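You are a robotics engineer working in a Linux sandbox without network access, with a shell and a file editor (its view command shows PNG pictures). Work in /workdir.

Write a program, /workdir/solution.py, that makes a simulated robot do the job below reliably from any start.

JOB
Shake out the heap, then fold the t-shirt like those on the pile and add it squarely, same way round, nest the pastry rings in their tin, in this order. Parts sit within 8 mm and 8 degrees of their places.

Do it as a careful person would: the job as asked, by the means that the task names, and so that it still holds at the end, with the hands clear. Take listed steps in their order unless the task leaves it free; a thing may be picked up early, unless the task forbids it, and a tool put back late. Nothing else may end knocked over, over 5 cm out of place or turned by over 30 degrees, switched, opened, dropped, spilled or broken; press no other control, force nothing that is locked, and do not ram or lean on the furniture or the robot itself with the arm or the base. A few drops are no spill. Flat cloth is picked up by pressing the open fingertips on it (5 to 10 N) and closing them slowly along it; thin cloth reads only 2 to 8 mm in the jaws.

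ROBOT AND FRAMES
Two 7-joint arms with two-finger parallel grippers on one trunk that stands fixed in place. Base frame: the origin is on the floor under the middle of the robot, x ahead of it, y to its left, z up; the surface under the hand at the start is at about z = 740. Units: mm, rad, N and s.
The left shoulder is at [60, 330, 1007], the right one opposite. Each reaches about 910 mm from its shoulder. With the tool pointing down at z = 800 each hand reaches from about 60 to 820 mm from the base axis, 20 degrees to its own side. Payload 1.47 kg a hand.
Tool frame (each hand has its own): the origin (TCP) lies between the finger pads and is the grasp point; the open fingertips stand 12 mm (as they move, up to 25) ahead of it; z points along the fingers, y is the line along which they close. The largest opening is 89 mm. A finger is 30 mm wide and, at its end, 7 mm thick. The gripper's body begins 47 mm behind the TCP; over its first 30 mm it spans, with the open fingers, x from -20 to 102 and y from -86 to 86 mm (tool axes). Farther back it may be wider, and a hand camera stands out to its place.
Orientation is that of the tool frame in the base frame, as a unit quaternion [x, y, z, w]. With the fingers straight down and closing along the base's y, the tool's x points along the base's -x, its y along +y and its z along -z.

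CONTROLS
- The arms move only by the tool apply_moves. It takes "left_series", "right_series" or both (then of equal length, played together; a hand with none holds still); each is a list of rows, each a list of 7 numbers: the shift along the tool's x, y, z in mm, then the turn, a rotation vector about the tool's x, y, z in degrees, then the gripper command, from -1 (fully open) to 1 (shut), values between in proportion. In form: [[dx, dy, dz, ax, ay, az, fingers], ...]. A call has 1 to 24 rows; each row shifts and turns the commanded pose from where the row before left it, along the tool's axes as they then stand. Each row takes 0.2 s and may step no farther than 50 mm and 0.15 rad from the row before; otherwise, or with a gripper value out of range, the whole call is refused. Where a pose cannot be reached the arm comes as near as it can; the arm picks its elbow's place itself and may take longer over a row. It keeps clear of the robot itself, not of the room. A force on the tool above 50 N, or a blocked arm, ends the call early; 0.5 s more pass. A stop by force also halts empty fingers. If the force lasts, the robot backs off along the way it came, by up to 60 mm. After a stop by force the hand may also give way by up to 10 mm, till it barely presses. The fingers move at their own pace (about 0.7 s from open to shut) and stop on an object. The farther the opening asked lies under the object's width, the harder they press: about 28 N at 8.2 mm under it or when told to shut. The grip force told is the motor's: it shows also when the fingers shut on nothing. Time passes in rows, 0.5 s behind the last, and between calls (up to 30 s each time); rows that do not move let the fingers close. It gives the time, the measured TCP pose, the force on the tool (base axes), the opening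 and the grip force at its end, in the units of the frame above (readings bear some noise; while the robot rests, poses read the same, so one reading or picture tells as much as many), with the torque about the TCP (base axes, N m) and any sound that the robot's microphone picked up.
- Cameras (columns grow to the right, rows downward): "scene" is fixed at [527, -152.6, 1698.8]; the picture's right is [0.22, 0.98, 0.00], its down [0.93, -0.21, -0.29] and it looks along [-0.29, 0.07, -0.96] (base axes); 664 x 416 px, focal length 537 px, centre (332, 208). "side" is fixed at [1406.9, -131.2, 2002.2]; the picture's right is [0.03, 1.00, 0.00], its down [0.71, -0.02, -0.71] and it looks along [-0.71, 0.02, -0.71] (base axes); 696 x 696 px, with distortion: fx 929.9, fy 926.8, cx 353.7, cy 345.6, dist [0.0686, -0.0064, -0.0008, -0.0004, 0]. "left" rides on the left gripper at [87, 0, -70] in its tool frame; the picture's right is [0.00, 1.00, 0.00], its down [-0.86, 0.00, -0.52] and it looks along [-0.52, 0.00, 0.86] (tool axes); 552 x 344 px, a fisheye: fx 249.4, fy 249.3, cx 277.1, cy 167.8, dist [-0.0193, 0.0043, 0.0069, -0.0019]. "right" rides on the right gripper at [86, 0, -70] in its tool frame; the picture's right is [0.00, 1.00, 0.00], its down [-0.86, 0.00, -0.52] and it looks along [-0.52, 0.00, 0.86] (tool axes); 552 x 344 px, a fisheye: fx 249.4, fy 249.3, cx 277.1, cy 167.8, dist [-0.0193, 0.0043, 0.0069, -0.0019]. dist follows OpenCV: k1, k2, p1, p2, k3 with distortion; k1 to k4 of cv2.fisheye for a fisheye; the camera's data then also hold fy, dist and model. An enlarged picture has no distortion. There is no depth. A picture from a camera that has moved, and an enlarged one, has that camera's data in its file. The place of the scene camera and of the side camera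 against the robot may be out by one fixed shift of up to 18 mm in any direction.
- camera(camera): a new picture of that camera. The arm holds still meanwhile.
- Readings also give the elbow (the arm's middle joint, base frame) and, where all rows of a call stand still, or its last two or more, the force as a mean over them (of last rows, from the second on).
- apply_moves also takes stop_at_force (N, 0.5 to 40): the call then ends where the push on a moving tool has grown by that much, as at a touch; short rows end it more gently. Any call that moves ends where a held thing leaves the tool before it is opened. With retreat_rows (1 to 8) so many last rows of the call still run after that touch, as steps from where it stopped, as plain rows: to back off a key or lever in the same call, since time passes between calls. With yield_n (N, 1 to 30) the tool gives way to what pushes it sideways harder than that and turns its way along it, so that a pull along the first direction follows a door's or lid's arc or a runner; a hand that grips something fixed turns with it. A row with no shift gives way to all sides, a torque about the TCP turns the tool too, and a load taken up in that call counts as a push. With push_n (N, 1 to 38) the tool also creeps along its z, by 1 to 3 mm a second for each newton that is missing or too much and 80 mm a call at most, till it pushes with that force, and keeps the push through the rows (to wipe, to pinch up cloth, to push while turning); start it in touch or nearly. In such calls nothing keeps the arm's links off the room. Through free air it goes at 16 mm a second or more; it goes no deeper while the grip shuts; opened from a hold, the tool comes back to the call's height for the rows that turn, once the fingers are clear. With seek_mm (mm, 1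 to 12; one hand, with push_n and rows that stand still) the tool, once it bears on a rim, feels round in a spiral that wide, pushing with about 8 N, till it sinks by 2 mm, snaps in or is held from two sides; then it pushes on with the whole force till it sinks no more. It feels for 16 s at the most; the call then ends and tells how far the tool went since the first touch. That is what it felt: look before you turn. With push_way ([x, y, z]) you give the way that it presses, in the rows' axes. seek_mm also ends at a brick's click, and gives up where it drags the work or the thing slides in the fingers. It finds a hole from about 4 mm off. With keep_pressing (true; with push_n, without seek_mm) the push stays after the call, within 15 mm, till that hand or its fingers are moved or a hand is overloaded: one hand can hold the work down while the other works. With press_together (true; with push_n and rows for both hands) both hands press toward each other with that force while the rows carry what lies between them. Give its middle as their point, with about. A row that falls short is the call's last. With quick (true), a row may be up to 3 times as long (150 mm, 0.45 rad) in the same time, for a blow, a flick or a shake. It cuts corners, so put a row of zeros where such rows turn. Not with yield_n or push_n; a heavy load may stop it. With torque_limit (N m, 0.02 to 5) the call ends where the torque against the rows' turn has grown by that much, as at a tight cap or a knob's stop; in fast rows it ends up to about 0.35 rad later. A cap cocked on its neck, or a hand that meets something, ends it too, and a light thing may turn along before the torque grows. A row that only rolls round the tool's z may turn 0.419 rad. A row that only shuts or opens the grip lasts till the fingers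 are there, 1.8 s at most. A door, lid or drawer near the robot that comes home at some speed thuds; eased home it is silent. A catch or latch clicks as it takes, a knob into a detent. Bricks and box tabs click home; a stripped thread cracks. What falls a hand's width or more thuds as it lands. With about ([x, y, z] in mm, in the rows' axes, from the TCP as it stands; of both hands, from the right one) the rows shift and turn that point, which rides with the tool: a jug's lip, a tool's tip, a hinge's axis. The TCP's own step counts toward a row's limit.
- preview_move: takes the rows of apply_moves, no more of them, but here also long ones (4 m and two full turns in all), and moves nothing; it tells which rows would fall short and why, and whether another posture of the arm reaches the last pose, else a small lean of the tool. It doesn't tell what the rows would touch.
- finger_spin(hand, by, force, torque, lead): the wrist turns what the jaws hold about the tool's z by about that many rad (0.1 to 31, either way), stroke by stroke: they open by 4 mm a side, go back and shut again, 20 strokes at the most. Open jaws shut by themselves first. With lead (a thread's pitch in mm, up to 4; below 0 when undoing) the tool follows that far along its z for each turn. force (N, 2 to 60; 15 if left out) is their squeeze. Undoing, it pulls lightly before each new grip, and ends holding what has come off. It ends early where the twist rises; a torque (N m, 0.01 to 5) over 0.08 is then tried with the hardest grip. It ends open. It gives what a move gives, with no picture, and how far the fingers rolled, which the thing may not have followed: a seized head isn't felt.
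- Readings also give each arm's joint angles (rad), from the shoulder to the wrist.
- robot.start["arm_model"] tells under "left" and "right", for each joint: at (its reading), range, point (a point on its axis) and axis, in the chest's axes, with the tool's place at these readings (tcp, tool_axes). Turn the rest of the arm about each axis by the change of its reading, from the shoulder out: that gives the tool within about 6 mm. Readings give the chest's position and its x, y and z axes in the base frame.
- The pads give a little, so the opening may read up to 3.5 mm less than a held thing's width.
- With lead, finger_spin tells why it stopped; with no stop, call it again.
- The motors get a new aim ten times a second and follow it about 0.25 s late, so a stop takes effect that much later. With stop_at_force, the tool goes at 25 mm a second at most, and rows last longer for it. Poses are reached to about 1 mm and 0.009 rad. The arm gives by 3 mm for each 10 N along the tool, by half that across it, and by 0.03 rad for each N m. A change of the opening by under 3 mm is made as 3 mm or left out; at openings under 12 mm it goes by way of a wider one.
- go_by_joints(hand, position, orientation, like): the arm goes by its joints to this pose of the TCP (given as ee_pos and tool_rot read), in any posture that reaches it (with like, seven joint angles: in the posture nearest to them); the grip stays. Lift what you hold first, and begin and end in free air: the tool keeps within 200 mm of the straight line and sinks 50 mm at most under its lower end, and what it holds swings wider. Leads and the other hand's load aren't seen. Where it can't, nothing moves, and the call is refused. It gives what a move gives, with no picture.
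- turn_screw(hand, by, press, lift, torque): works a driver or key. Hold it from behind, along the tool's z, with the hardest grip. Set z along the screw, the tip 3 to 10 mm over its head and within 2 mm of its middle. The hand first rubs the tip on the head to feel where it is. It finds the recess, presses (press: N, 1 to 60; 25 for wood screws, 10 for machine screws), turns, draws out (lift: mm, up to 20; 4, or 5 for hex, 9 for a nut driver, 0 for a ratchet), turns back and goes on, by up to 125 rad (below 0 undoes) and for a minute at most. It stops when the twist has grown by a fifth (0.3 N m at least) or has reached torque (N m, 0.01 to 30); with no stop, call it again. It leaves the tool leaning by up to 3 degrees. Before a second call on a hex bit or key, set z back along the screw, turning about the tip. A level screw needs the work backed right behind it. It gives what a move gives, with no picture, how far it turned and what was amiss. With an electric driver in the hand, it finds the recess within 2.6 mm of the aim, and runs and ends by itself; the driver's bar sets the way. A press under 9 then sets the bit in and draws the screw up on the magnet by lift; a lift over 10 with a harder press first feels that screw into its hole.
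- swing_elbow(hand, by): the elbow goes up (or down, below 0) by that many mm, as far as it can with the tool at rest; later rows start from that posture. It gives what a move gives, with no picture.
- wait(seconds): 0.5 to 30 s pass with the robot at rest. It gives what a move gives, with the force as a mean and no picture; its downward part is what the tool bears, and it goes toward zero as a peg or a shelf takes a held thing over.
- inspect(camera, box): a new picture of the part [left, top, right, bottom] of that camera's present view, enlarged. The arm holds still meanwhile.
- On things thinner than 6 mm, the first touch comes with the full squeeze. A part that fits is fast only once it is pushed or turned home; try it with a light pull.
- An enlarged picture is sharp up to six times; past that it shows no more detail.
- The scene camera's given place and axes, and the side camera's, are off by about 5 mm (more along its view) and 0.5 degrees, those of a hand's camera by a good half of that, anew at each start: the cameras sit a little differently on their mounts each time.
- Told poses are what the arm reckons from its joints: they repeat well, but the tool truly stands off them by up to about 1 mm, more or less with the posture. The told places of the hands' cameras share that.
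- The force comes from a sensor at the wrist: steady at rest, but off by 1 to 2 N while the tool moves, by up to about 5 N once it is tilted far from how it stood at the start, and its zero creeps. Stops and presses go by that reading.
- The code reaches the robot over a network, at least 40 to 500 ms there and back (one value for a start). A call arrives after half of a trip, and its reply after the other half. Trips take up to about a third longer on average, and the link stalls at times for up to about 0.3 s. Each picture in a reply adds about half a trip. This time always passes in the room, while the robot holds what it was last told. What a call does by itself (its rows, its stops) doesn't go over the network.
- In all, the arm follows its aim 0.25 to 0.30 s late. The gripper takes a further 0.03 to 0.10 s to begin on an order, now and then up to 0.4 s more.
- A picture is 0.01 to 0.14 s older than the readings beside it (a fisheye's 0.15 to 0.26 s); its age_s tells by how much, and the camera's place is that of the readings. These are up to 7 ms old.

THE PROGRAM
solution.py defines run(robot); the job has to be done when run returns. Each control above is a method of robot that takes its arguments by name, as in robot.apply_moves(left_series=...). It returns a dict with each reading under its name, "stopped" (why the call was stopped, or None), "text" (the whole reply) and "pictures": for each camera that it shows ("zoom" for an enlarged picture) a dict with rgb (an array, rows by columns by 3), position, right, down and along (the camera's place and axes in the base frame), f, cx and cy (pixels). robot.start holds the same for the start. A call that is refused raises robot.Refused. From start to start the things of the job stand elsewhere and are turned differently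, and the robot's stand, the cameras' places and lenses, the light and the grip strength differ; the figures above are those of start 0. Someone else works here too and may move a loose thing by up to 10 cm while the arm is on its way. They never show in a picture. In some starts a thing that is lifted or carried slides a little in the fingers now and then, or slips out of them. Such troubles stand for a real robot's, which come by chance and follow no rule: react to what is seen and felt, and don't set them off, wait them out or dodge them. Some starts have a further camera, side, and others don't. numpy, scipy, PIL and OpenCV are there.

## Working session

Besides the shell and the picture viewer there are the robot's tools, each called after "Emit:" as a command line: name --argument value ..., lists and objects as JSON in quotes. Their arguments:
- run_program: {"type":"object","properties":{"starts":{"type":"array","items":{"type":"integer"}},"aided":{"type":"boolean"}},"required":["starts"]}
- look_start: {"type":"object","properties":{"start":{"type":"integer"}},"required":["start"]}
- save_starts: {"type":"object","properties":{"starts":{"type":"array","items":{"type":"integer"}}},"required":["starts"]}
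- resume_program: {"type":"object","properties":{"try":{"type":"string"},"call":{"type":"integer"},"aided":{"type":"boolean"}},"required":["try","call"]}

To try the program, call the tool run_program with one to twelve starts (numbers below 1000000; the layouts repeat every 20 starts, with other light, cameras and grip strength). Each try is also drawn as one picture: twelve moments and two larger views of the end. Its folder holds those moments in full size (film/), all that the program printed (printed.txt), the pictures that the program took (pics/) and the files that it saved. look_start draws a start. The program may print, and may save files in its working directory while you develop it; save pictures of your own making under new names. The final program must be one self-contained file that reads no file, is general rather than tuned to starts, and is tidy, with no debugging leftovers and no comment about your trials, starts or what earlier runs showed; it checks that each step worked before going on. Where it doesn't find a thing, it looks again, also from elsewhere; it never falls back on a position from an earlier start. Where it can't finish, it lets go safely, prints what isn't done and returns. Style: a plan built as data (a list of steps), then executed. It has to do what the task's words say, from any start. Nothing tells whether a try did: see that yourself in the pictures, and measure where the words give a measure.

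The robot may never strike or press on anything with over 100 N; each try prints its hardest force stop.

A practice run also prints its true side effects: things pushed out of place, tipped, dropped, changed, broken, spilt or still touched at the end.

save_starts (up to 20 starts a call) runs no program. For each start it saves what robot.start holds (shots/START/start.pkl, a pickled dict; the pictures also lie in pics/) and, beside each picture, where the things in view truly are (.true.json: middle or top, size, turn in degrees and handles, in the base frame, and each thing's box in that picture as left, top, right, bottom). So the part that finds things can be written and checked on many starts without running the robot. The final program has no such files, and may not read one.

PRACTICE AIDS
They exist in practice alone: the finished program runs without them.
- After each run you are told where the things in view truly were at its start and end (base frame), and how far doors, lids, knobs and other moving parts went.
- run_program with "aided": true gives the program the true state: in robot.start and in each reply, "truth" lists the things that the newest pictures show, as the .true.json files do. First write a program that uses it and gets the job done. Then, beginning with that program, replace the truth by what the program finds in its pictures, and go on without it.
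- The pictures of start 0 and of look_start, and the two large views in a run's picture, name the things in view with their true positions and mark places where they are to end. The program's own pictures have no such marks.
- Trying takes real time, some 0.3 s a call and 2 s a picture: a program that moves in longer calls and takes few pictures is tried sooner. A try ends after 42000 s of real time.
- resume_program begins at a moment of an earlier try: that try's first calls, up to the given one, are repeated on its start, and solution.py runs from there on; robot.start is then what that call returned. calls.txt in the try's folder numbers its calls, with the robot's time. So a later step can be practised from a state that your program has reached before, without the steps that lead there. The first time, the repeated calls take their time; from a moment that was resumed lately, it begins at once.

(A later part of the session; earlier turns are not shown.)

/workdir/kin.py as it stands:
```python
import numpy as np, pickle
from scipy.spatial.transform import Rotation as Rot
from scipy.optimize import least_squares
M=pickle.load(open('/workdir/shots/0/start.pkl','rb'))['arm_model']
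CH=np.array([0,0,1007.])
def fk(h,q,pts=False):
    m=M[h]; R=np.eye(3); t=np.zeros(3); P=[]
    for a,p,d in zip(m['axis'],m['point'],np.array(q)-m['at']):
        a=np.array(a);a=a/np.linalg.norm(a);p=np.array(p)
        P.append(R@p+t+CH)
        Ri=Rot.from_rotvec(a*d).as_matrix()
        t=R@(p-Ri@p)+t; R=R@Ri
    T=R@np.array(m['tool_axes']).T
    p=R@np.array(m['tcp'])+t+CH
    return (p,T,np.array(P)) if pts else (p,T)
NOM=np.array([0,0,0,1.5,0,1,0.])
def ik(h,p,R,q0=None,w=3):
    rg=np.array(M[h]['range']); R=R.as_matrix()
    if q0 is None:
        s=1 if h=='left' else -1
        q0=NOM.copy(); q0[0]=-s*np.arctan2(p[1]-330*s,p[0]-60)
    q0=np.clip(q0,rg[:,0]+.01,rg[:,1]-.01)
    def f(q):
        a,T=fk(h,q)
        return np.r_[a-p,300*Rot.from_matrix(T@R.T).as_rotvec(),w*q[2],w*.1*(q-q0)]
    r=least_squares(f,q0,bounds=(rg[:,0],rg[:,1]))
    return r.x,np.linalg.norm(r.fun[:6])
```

View /tmp/a.png

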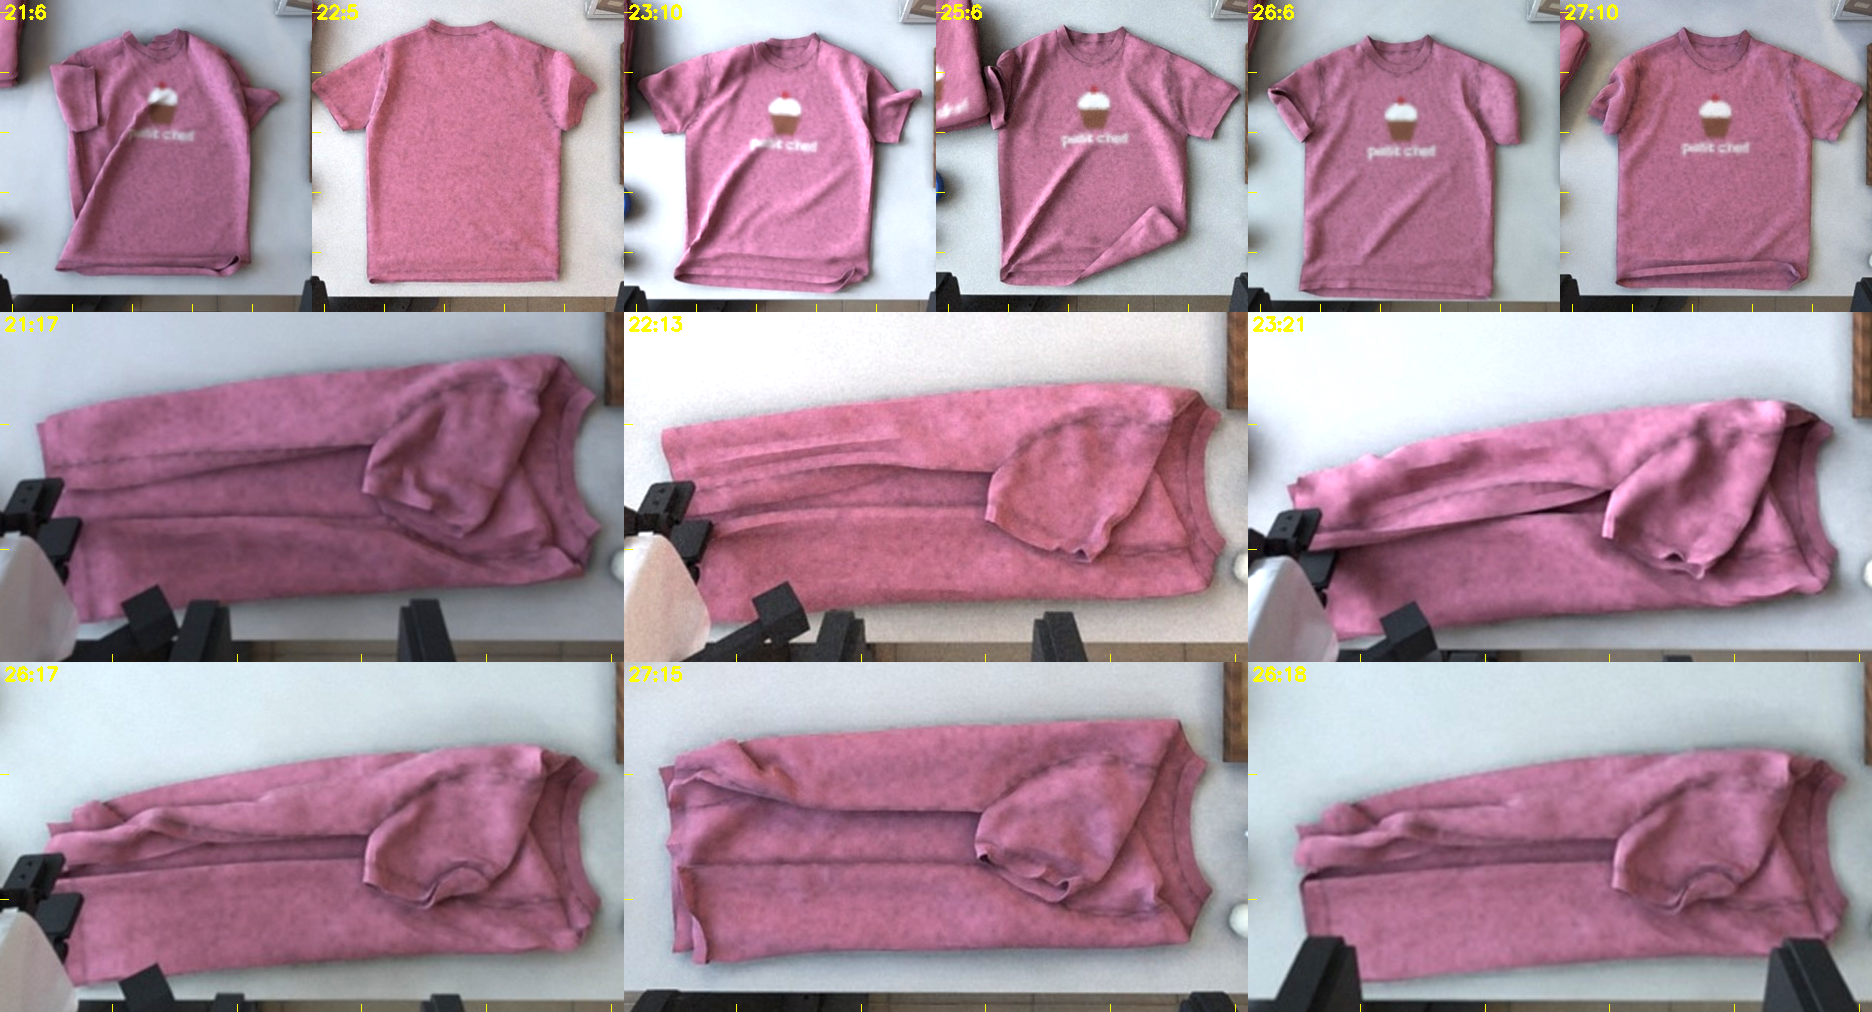

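```bash
cd /workdir; for s in 22 26; do sed -n '/STEP fold_second/,/STEP take_a/p' runs/012_start$s/log.txt | grep -v truth | cut -c1-330; echo; done
```

```text
STEP fold_second_side call 48 t 119.6
#49 apply_moves 5s t=121.2 {'quick': True} 
     left 2 [412.3, -107.1, 899.2] F [0.3, 0.0, -0.2] open 32.4 q [0.4, 0.4, 0.6, 1.8, -0.2, 1.0, -0.4]
#50 apply_moves 15s t=123.1 {'quick': True} 
     left 6 [453.3, -168.4, 774.0] F [0.4, -0.5, 0.3] open 32.4 q [0.6, 0.8, 0.4, 1.5, -0.4, 0.9, -0.4]
     right 6 [558.9, -463.3, 773.5] F [0.4, 0.2, 0.3] open 32.4 q [-0.3, 0.4, 0.0, 2.1, -0.0, 0.6, 1.2]
#51 apply_moves 111s t=126.4 {'push_n': 8} 
     left 13 [453.0, -169.3, 767.3] F [-1.6, 1.0, 8.9] open 3.2 q [0.6, 0.9, 0.4, 1.4, -0.4, 0.9, -0.4]
     right 13 [560.5, -465.1, 766.2] F [-1.6, 0.7, 8.6] open 3.6 q [-0.3, 0.5, 0.0, 2.1, -0.0, 0.6, 1.2]
#52 apply_moves 81s t=128.9 {} 
     left 9 [327.0, -175.0, 772.0] F [-0.2, -0.1, 0.5] open 2.9 q [1.2, 0.6, 0.1, 1.9, -1.1, 0.8, 0.6]
     right 9 [305.4, -481.8, 778.1] F [0.5, 0.4, 0.6] open 3.6 q [-0.2, -0.3, -0.4, 3.0, 0.4, 0.2, 0.5]
#53 inspect 5s t=128.9 {'camera': 'side', 'box': [1, 220, 437, 656]} 
   KEEP 12 fold_second_side
#54 apply_moves 91s t=132.2 {'quick': True} 
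     left 12 [317.0, -176.0, 788.6] F [0.0, -0.1, 0.0] open 32.4 q [1.2, 0.6, 0.1, 1.9, -1.1, 0.9, 0.6]
     right 12 [299.0, -481.5, 816.3] F [0.1, 0.2, -0.1] open 32.4 q [0.1, -0.7, -1.0, 3.0, -0.8, 0.5, 1.3]
     text: left hand out of reach, approached as far as the arm can: row 4 (row 4: the arm would meet the other arm; short by 19.0 mm and 0.0 rad) | left joints allow a turn about the tool's z of: [3.665, -2.443] | right joints allow a turn about the tool's z of: [2.269, -4.712]
#55 go_by_joints 62s t=134.8 {'hand': 'right'} 
     right 0 [317.3, -372.6, 1112.9] F [-0.3, 0.0, 0.1] open 32.4 q [-0.2, -1.1, -0.0, 2.5, 0.1, 1.3, -0.2]
#56 inspect 3s t=134.8 {'camera': 'right', 'box': [147, 3, 407, 263]} 
   KEEP 13 fold_second_side
  folded Frame(origin=array([ 334.37800695, -156.75357015]), heading=np.float64(-87.82782348276447)) pile Frame(origin=array([638.80358887,  12.45757294]), heading=-11.768287658691406) span 404.7
STEP fold_in_half call 56 t 134.8
#57 apply_moves 95s t=137.9 {'quick': True} STOP stopped in row 5 (right hand): the force on the tool passed its limit at 59 N (the readings are from after the stop) (hand on the other arm); the commanded pose is now the measured one
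     right 5 [338.8, -169.0, 814.6] F [3.3, -1.4, 4.8] open 60.1 q [1.4, -0.4, -1.0, 2.8, -0.5, 0.6, 0.8]
     text: right joints allow a turn about the tool's z of: [2.443, -4.363] | stops so far: 1, the hardest at 59 N | stopped in row 5 (right hand): the force on the tool passed its limit at 59 N (the readings are from after the stop) (hand on the other arm); the commanded pose is now the measured one
  folded Frame(origin=array([ 334.37800695, -156.75357015]), heading=np.float64(-87.82782348276447)) pile Frame(origin=array([638.80358887,  12.45757294]), heading=-11.768287658691406) span 404.7
STEP take_a_corner call 57 t 137.9

STEP fold_second_side call 63 t 168.5
#64 apply_moves 7s t=171.2 {'quick': True} 
     left 2 [390.1, -103.6, 901.7] F [-0.3, -0.3, 0.0] open 32.0 q [0.2, 0.4, 0.8, 1.8, -0.4, 1.0, -0.3]
#65 apply_moves 29s t=174.0 {'quick': True} 
     left 6 [429.8, -164.5, 769.8] F [-0.2, 0.2, 0.1] open 32.0 q [0.5, 0.8, 0.6, 1.5, -0.6, 0.9, -0.3]
     right 6 [550.0, -459.6, 772.3] F [0.2, 0.3, 0.6] open 32.0 q [-0.3, 0.4, 0.0, 2.1, -0.0, 0.6, 1.3]
#66 apply_moves 91s t=177.5 {'push_n': 8} 
     left 13 [432.0, -167.6, 768.2] F [-0.6, 0.3, 8.7] open 3.9 q [0.5, 0.9, 0.6, 1.5, -0.6, 0.9, -0.3]
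     right 13 [550.0, -460.4, 767.7] F [0.0, 1.5, 7.4] open 3.1 q [-0.3, 0.4, 0.0, 2.1, -0.0, 0.6, 1.3]
#67 apply_moves 91s t=180.3 {} 
     left 9 [334.9, -169.8, 770.7] F [-0.3, -0.1, 0.7] open 3.9 q [1.0, 0.6, 0.3, 1.9, -1.2, 0.9, 0.7]
     right 9 [307.0, -473.5, 777.2] F [-0.2, 0.5, 0.9] open 3.1 q [-0.2, -0.3, -0.4, 3.1, 0.4, 0.1, 0.6]
#68 inspect 11s t=180.3 {'camera': 'side', 'box': [39, 39, 695, 695]} 
   KEEP 16 fold_second_side
#69 apply_moves 93s t=183.8 {'quick': True} 
     left 12 [308.2, -170.9, 810.2] F [0.0, 0.0, 0.0] open 31.7 q [1.0, 0.5, 0.4, 2.0, -1.2, 0.9, 0.6]
     right 12 [291.5, -474.9, 849.5] F [0.2, 0.7, 0.2] open 31.7 q [-0.2, -0.8, -0.6, 3.0, -0.4, 0.6, 1.1]
     text: left hand out of reach, approached as far as the arm can: row 5 (row 5: the arm would meet the other arm; short by 24.0 mm and 0.0 rad) | left joints allow a turn about the tool's z of: [3.665, -2.443] | right joints allow a turn about the tool's z of: [0.0, -4.712]
#70 go_by_joints 13s t=186.3 {'hand': 'right'} 
     right 0 [309.6, -370.7, 1112.8] F [0.4, 0.3, 0.3] open 31.7 q [-0.2, -1.1, -0.0, 2.5, 0.1, 1.3, -0.2]
#71 inspect 3s t=186.3 {'camera': 'right', 'box': [147, 3, 407, 263]} 
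   KEEP 17 fold_second_side
  folded Frame(origin=array([ 320.24840689, -156.09605445]), heading=np.float64(-86.73761936371565)) pile Frame(origin=array([664.86846924,  -6.597435  ]), heading=-8.471153259277344) span 375.4
STEP fold_in_half call 71 t 186.3
#72 apply_moves 10s t=189.6 {'quick': True} 
     right 5 [309.1, -199.8, 885.3] F [7.0, -7.1, 8.0] open 46.0 q [1.4, -0.7, -0.7, 2.8, -0.7, 1.1, 1.1]
     text: right hand out of reach, approached as far as the arm can: row 3 (row 3: the arm would meet the other arm; short by 70.0 mm and 0.087 rad) | right joints allow a turn about the tool's z of: [0.0, -0.524]
  folded Frame(origin=array([ 320.24840689, -156.09605445]), heading=np.float64(-86.73761936371565)) pile Frame(origin=array([664.86846924,  -6.597435  ]), heading=-8.471153259277344) span 375.4
STEP take_a_corner call 72 t 189.6
```

```bash
cd /workdir; cat > coll.py <<'E'
"""rough capsule model of the two arms (development only)"""
import numpy as np
from kin import fk, ik, M
def near(p,a,axis): axis=axis/np.linalg.norm(axis); return a+axis*((p-a)@axis)
def body(h,q,gap=36):
    p,T,P=fk(h,q,True); s=1 if h=='left' else -1
    S=np.array([60,330*s,1007.]); x,y,z=T.T
    flange=p-172*z; w7=p-269*z; E=P[3]; W=P[5]
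    half=42+gap/2
    C={'base':(S-[0,0,270],S,58),'shoulder':(S,S,85),'upper':(S,E,52),'elbow':(E,E,68),'fore':(E,W,48),'wrist':(W,w7,52),'flange':(w7,p-125*z,44),
       'body':(p-105*z-25*y,p-105*z+25*y,36),'links':(p-60*z-(half-18)*y,p-60*z+(half-18)*y,20),'fingers':(p-40*z,p+10*z,16),'cam':(p-70*z+84*x-10*y,p-70*z+84*x+10*y,19),'stalk':(p-80*z+80*x,p-150*z+40*x,10)}
    return C
def seg(a,b,c,d):
    t=np.linspace(0,1,15)[:,None]; A=a+t*(b-a); u=d-c; L=u@u+1e-9; k=np.clip((A-c)@u/L,0,1)[:,None]
    return np.linalg.norm(A-(c+k*u),axis=1).min()
def clearance(qL,qR,gL=36,gR=36):
    A,B=body('left',qL,gL),body('right',qR,gR)
    return sorted((round(seg(a[0],a[1],b[0],b[1])-a[2]-b[2]),m,n) for m,a in A.items() for n,b in B.items())
if __name__=='__main__':
    print(np.round(fk('left',np.array([0,0,0,1.5,0,1,0]),True)[2]),np.round(M['left']['range'],2).tolist())
    print(clearance([1.2,.6,.1,1.9,-1.1,.9,.6],[.1,-.7,-1,3,-.8,.5,1.3])[:3],np.round(fk('left',np.array([1.2,.6,.1,1.9,-1.1,.9,.6]))[0]))
    print(clearance([1.0,.5,.4,2,-1.2,.9,.6],[-.2,-.8,-.6,3,-.4,.6,1.1])[:3])
    print(clearance([1.2,.6,.1,1.9,-1.1,.8,.6],[-.2,-.3,-.4,3,.4,.2,.5])[:3])
E
python3 coll.py; grep -h "would meet\|meet the" runs/*/log.txt | cut -c1-150 | sort | uniq -c | sort -rn | head -20; sed -n 1,60p exp009.py | cut -c1-200
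```

```text
[[  60.  330. 1007.]
 [  60.  330. 1007.]
 [  60.  330. 1300.]
 [ 112.  330. 1300.]
 [ 449.  330. 1401.]
 [ 449.  330. 1401.]
 [ 568.  330. 1369.]] [[-3.05, 3.05], [-2.02, 2.06], [-3.05, 3.05], [-0.05, 3.16], [-3.05, 3.05], [-1.66, 3.11], [-3.05, 3.05]]
[(32, 'wrist', 'shoulder'), (40, 'flange', 'shoulder'), (56, 'wrist', 'base')] [ 329. -165.  775.]
[(29, 'wrist', 'shoulder'), (37, 'flange', 'shoulder'), (56, 'wrist', 'base')]
[(30, 'wrist', 'shoulder'), (38, 'flange', 'shoulder'), (55, 'wrist', 'base')]
      1      text: right hand out of reach, approached as far as the arm can: row 8 (row 8: the arm would meet the other arm; short by 21.0 mm and 0.035 rad) 
      1      text: right hand out of reach, approached as far as the arm can: row 6 (row 6: the arm would meet the other arm; short by 18.0 mm and 0.0 rad) | 
      1      text: right hand out of reach, approached as far as the arm can: row 4 (row 4: the arm would meet the other arm; short by 77.0 mm and 0.175 rad) 
      1      text: right hand out of reach, approached as far as the arm can: row 3 (row 3: the arm would meet the other arm; short by 70.0 mm and 0.087 rad) 
      1      text: right hand out of reach, approached as far as the arm can: row 3 (row 3: the arm would meet the other arm; short by 35.0 mm and 0.035 rad) 
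      1      text: right hand out of reach, approached as far as the arm can: row 2 (row 2: the arm would meet the other arm; short by 23.0 mm and 0.0 rad) | 
      1      text: right hand out of reach, approached as far as the arm can: row 2 (row 2: the arm would meet the other arm; short by 14.0 mm and 0.0 rad) | 
      1      text: right hand out of reach, approached as far as the arm can: row 14 (row 14: the arm would meet the robot's body; short by 24.0 mm and 0.0 ra
      1      text: right hand out of reach, approached as far as the arm can: row 1 (row 1: the arm would meet the other arm; short by 75.0 mm and 0.244 rad) 
      1      text: right hand out of reach, approached as far as the arm can: row 1 (row 1: the arm would meet the other arm; short by 57.0 mm and 0.227 rad) 
      1      text: right hand out of reach, approached as far as the arm can: row 1 (row 1: the arm would meet the other arm; short by 32.0 mm and 0.0 rad) | 
      1      text: right hand out of reach, approached as far as the arm can: row 1 (row 1: the arm would meet the other arm; short by 31.0 mm and 0.07 rad) |
      1      text: right hand out of reach, approached as far as the arm can: row 1 (row 1: the arm would meet the other arm; short by 22.0 mm and 0.0 rad) | 
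      1      text: left hand out of reach, approached as far as the arm can: row 9 (row 9: the arm would meet the other arm; short by 8.0 mm and 0.052 rad) | 
      1      text: left hand out of reach, approached as far as the arm can: row 7 (row 7: the arm would meet the other arm; short by 89.0 mm and 0.262 rad) |
      1      text: left hand out of reach, approached as far as the arm can: row 7 (row 7: the arm would meet the other arm; short by 30.0 mm and 0.087 rad) |
      1      text: left hand out of reach, approached as far as the arm can: row 6 (row 6: the arm would meet the other arm; short by 21.0 mm and 0.0 rad) | r
      1      text: left hand out of reach, approached as far as the arm can: row 5 (row 5: the arm would meet the other arm; short by 38.0 mm and 0.0 rad) | l
      1      text: left hand out of reach, approached as far as the arm can: row 5 (row 5: the arm would meet the other arm; short by 30.0 mm and 0.07 rad) | 
      1      text: left hand out of reach, approached as far as the arm can: row 5 (row 5: the arm would meet the other arm; short by 29.0 mm and 0.0 rad) | l
import sys, traceback, pickle; sys.path.insert(0, '/workdir')
from core import *
from devlog import *
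L, R = 'left', 'right'
def run(robot):
    S = start_number(); spy = Spy(robot); a = Arms(spy); V = S % 7; keep = []
    def shot(hand, tag, box=(147, 3, 407, 263)):
        p = a.call('inspect', camera=hand, box=list(box))['pictures']['zoom']
        keep.append((tag, p, dict(spy.truth), a.place(hand), a.frame(hand).as_quat())); pickle.dump(keep, open('keep.pkl', 'wb'))
    def tip(xy, z, spin, lean): return to(at(xy, z) - TIP * tool_frame(spin, lean).apply(UP), spin, lean, 10)
    try:
        a.take_posture(R, viewpoint((470, -370), 560, 0.)); a.take_posture(L, viewpoint((370, 60), 460, -45.))
        shot(L, 'survey')
        sp, ln = [(-80, 45), (-80, 35), (-80, 22), (0, 0), (0, 0), (-60, 35), (-80, 55)][V]
        lean = ln * unit(sp)
        a.move({R: tip((655, -215), 950, 0, (0, 0))}, step=100)
        if V == 4: a.call('swing_elbow', hand=R, by=-90); log('elbow', a.read['right_elbow'])
        seq = [('UL0', (262, -215), 830, (655, -215), 830), ('UL1', (262, -215), 765, (655, -215), 765), ('UL2', (262, -350), 900, (655, -350), 900),
               ('UL3', (262, -175), 765, (655, -215), 765), ('UR0', (262, -365), 830, (655, -400), 830), ('UR1', (262, -365), 765, (655, -400), 765),
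               ('UR2', (262, -230), 900, (655, -265), 900), ('OR1', (250, -445), 765, (655, -520), 765), ('OR2', (250, -390), 810, (655, -400), 900),
               ('OL1', (250, -185), 765, (655, -130), 830)]
        for name, pl, zl, pr, zr in seq:
            ok = a.move({L: tip(pl, zl, sp, lean), R: tip(pr, zr, 0, (0, 0))})
            log(name, ok, 'missL', length(a.place(L) - tip(pl, zl, sp, lean)[:3]), 'missR', length(a.place(R) - tip(pr, zr, 0, (0, 0))[:3]), a.read['right_elbow'])
        a.move({L: to([330, 20, 950], -45, (0, 0)), R: to([655, -450, 950])}, step=100)
        a.move({R: to([690, -430, 775], 0, (0, 0), 36)}, step=60)
        p = a.pose[R][:3].copy(); t0 = spy.t
        gaps, jig, wait = [([0], 0, 2), ([24, 12, 0], 0, 2), ([24, 12, 0], 1.2, 2), ([28, 20, 12, 0, 0], 2., 3), ([0, 0, 0, 0], 1.2, 3), ([22, 0], .3, 1), ([30, 24, 18, 12, 0, 0], .6, 2)][V]
        a.move({R: to(), 'rows': wait}, *[{R: to(p + np.array([jig * (1 - i % 2), 0, 0]), gap=g)} for i, g in enumerate(gaps)], push_n=8)
        log('PINCH', gaps, jig, wait, 'took', spy.t - t0, a.place(R), a.opening(R), a.read['right_wrist_force'])
        for g in (20, 36, 55, 75):
            a.move({R: to([690, -430, 772], gap=g), 'rows': 3}); a.move({R: to(), 'rows': 6}, push_n=8); log('TOUCH', g, a.place(R), a.read['right_wrist_force'])
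        a.move({R: to([600, -430, 1000])}, step=100)
        T = {k: v for k, v in spy.truth.items() if 'ring' in k}; log(T)
        tin = np.array(T['ring tin']['centre'][:2])
        for spin in (-135, 45):
            a.move({L: viewpoint(tin, 230, spin)}, step=100); shot(L, 'tin')
        order = ['largest', 'large', 'medium', 'small', 'smallest'][::1 if V % 2 else -1]
        for n in order:
            t = spy.truth[n + ' pastry ring']; c = np.array(t['centre'][:2]); d = {'largest': 58, 'large': 48, 'medium': 39, 'small': 29, 'smallest': 20}[n]
            others = [np.array(v['centre'][:2]) for k, v in spy.truth.items() if 'ring' in k and k != n + ' pastry ring']
            spin = max(range(-110, 21, 10), key=lambda s: min(length(c + sg * (d / 2 + 10) * unit(s + 90) - o) for o in others for sg in (1, -1)))
            a.move({L: viewpoint(c, 200, spin)}, step=100); shot(L, 'over ' + n)
            ext = 24 - 12 * (d / 89) ** 2.5; z = 772 - (9 if V < 4 else 12) + ext
            a.move({L: to(at(c, z + 45), spin, (0, 0), d + 16)}, step=100); shot(L, 'near ' + n, (127, 20, 427, 320))
            a.move({L: to(at(c, z))}, {L: to(gap=d - 4), 'rows': 3}, step=30); log('GRIP', n, a.opening(L), a.read['left_grasp_force'])
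            tin = np.array(spy.truth['ring tin']['centre'][:2])
            a.move({L: to(at(c, z + 55))}, {L: to(at(tin, z + 55))}, {L: to(at(tin, z + 40))}, step=60); shot(L, 'hold ' + n, (127, 20, 427, 320))
            low = z + (2 if V % 2 == 0 or n == 'largest' else 11 if V < 4 else 14) + (2 if V >= 4 and d > 45 else 0)
            ok = a.move({L: to(at(tin, low))}, step=12, stop_at_force=3); log('SET', n, ok, a.place(L) - at(tin, low), a.read['left_wrist_force'])
            a.move({L: to(gap=d + 6), 'rows': 3}, {L: to(at(tin, z + 50))}, step=40)
            a.move({L: viewpoint(tin, 200, spin)}, step=100); shot(L, 'after ' + n)
            log('NOW', {k: v['centre'] for k, v in spy.truth.items() if 'ring' in k})
        print('done')
    except Exception as e: log(traceback.format_exc()); print('error', repr(e)[:60])
```

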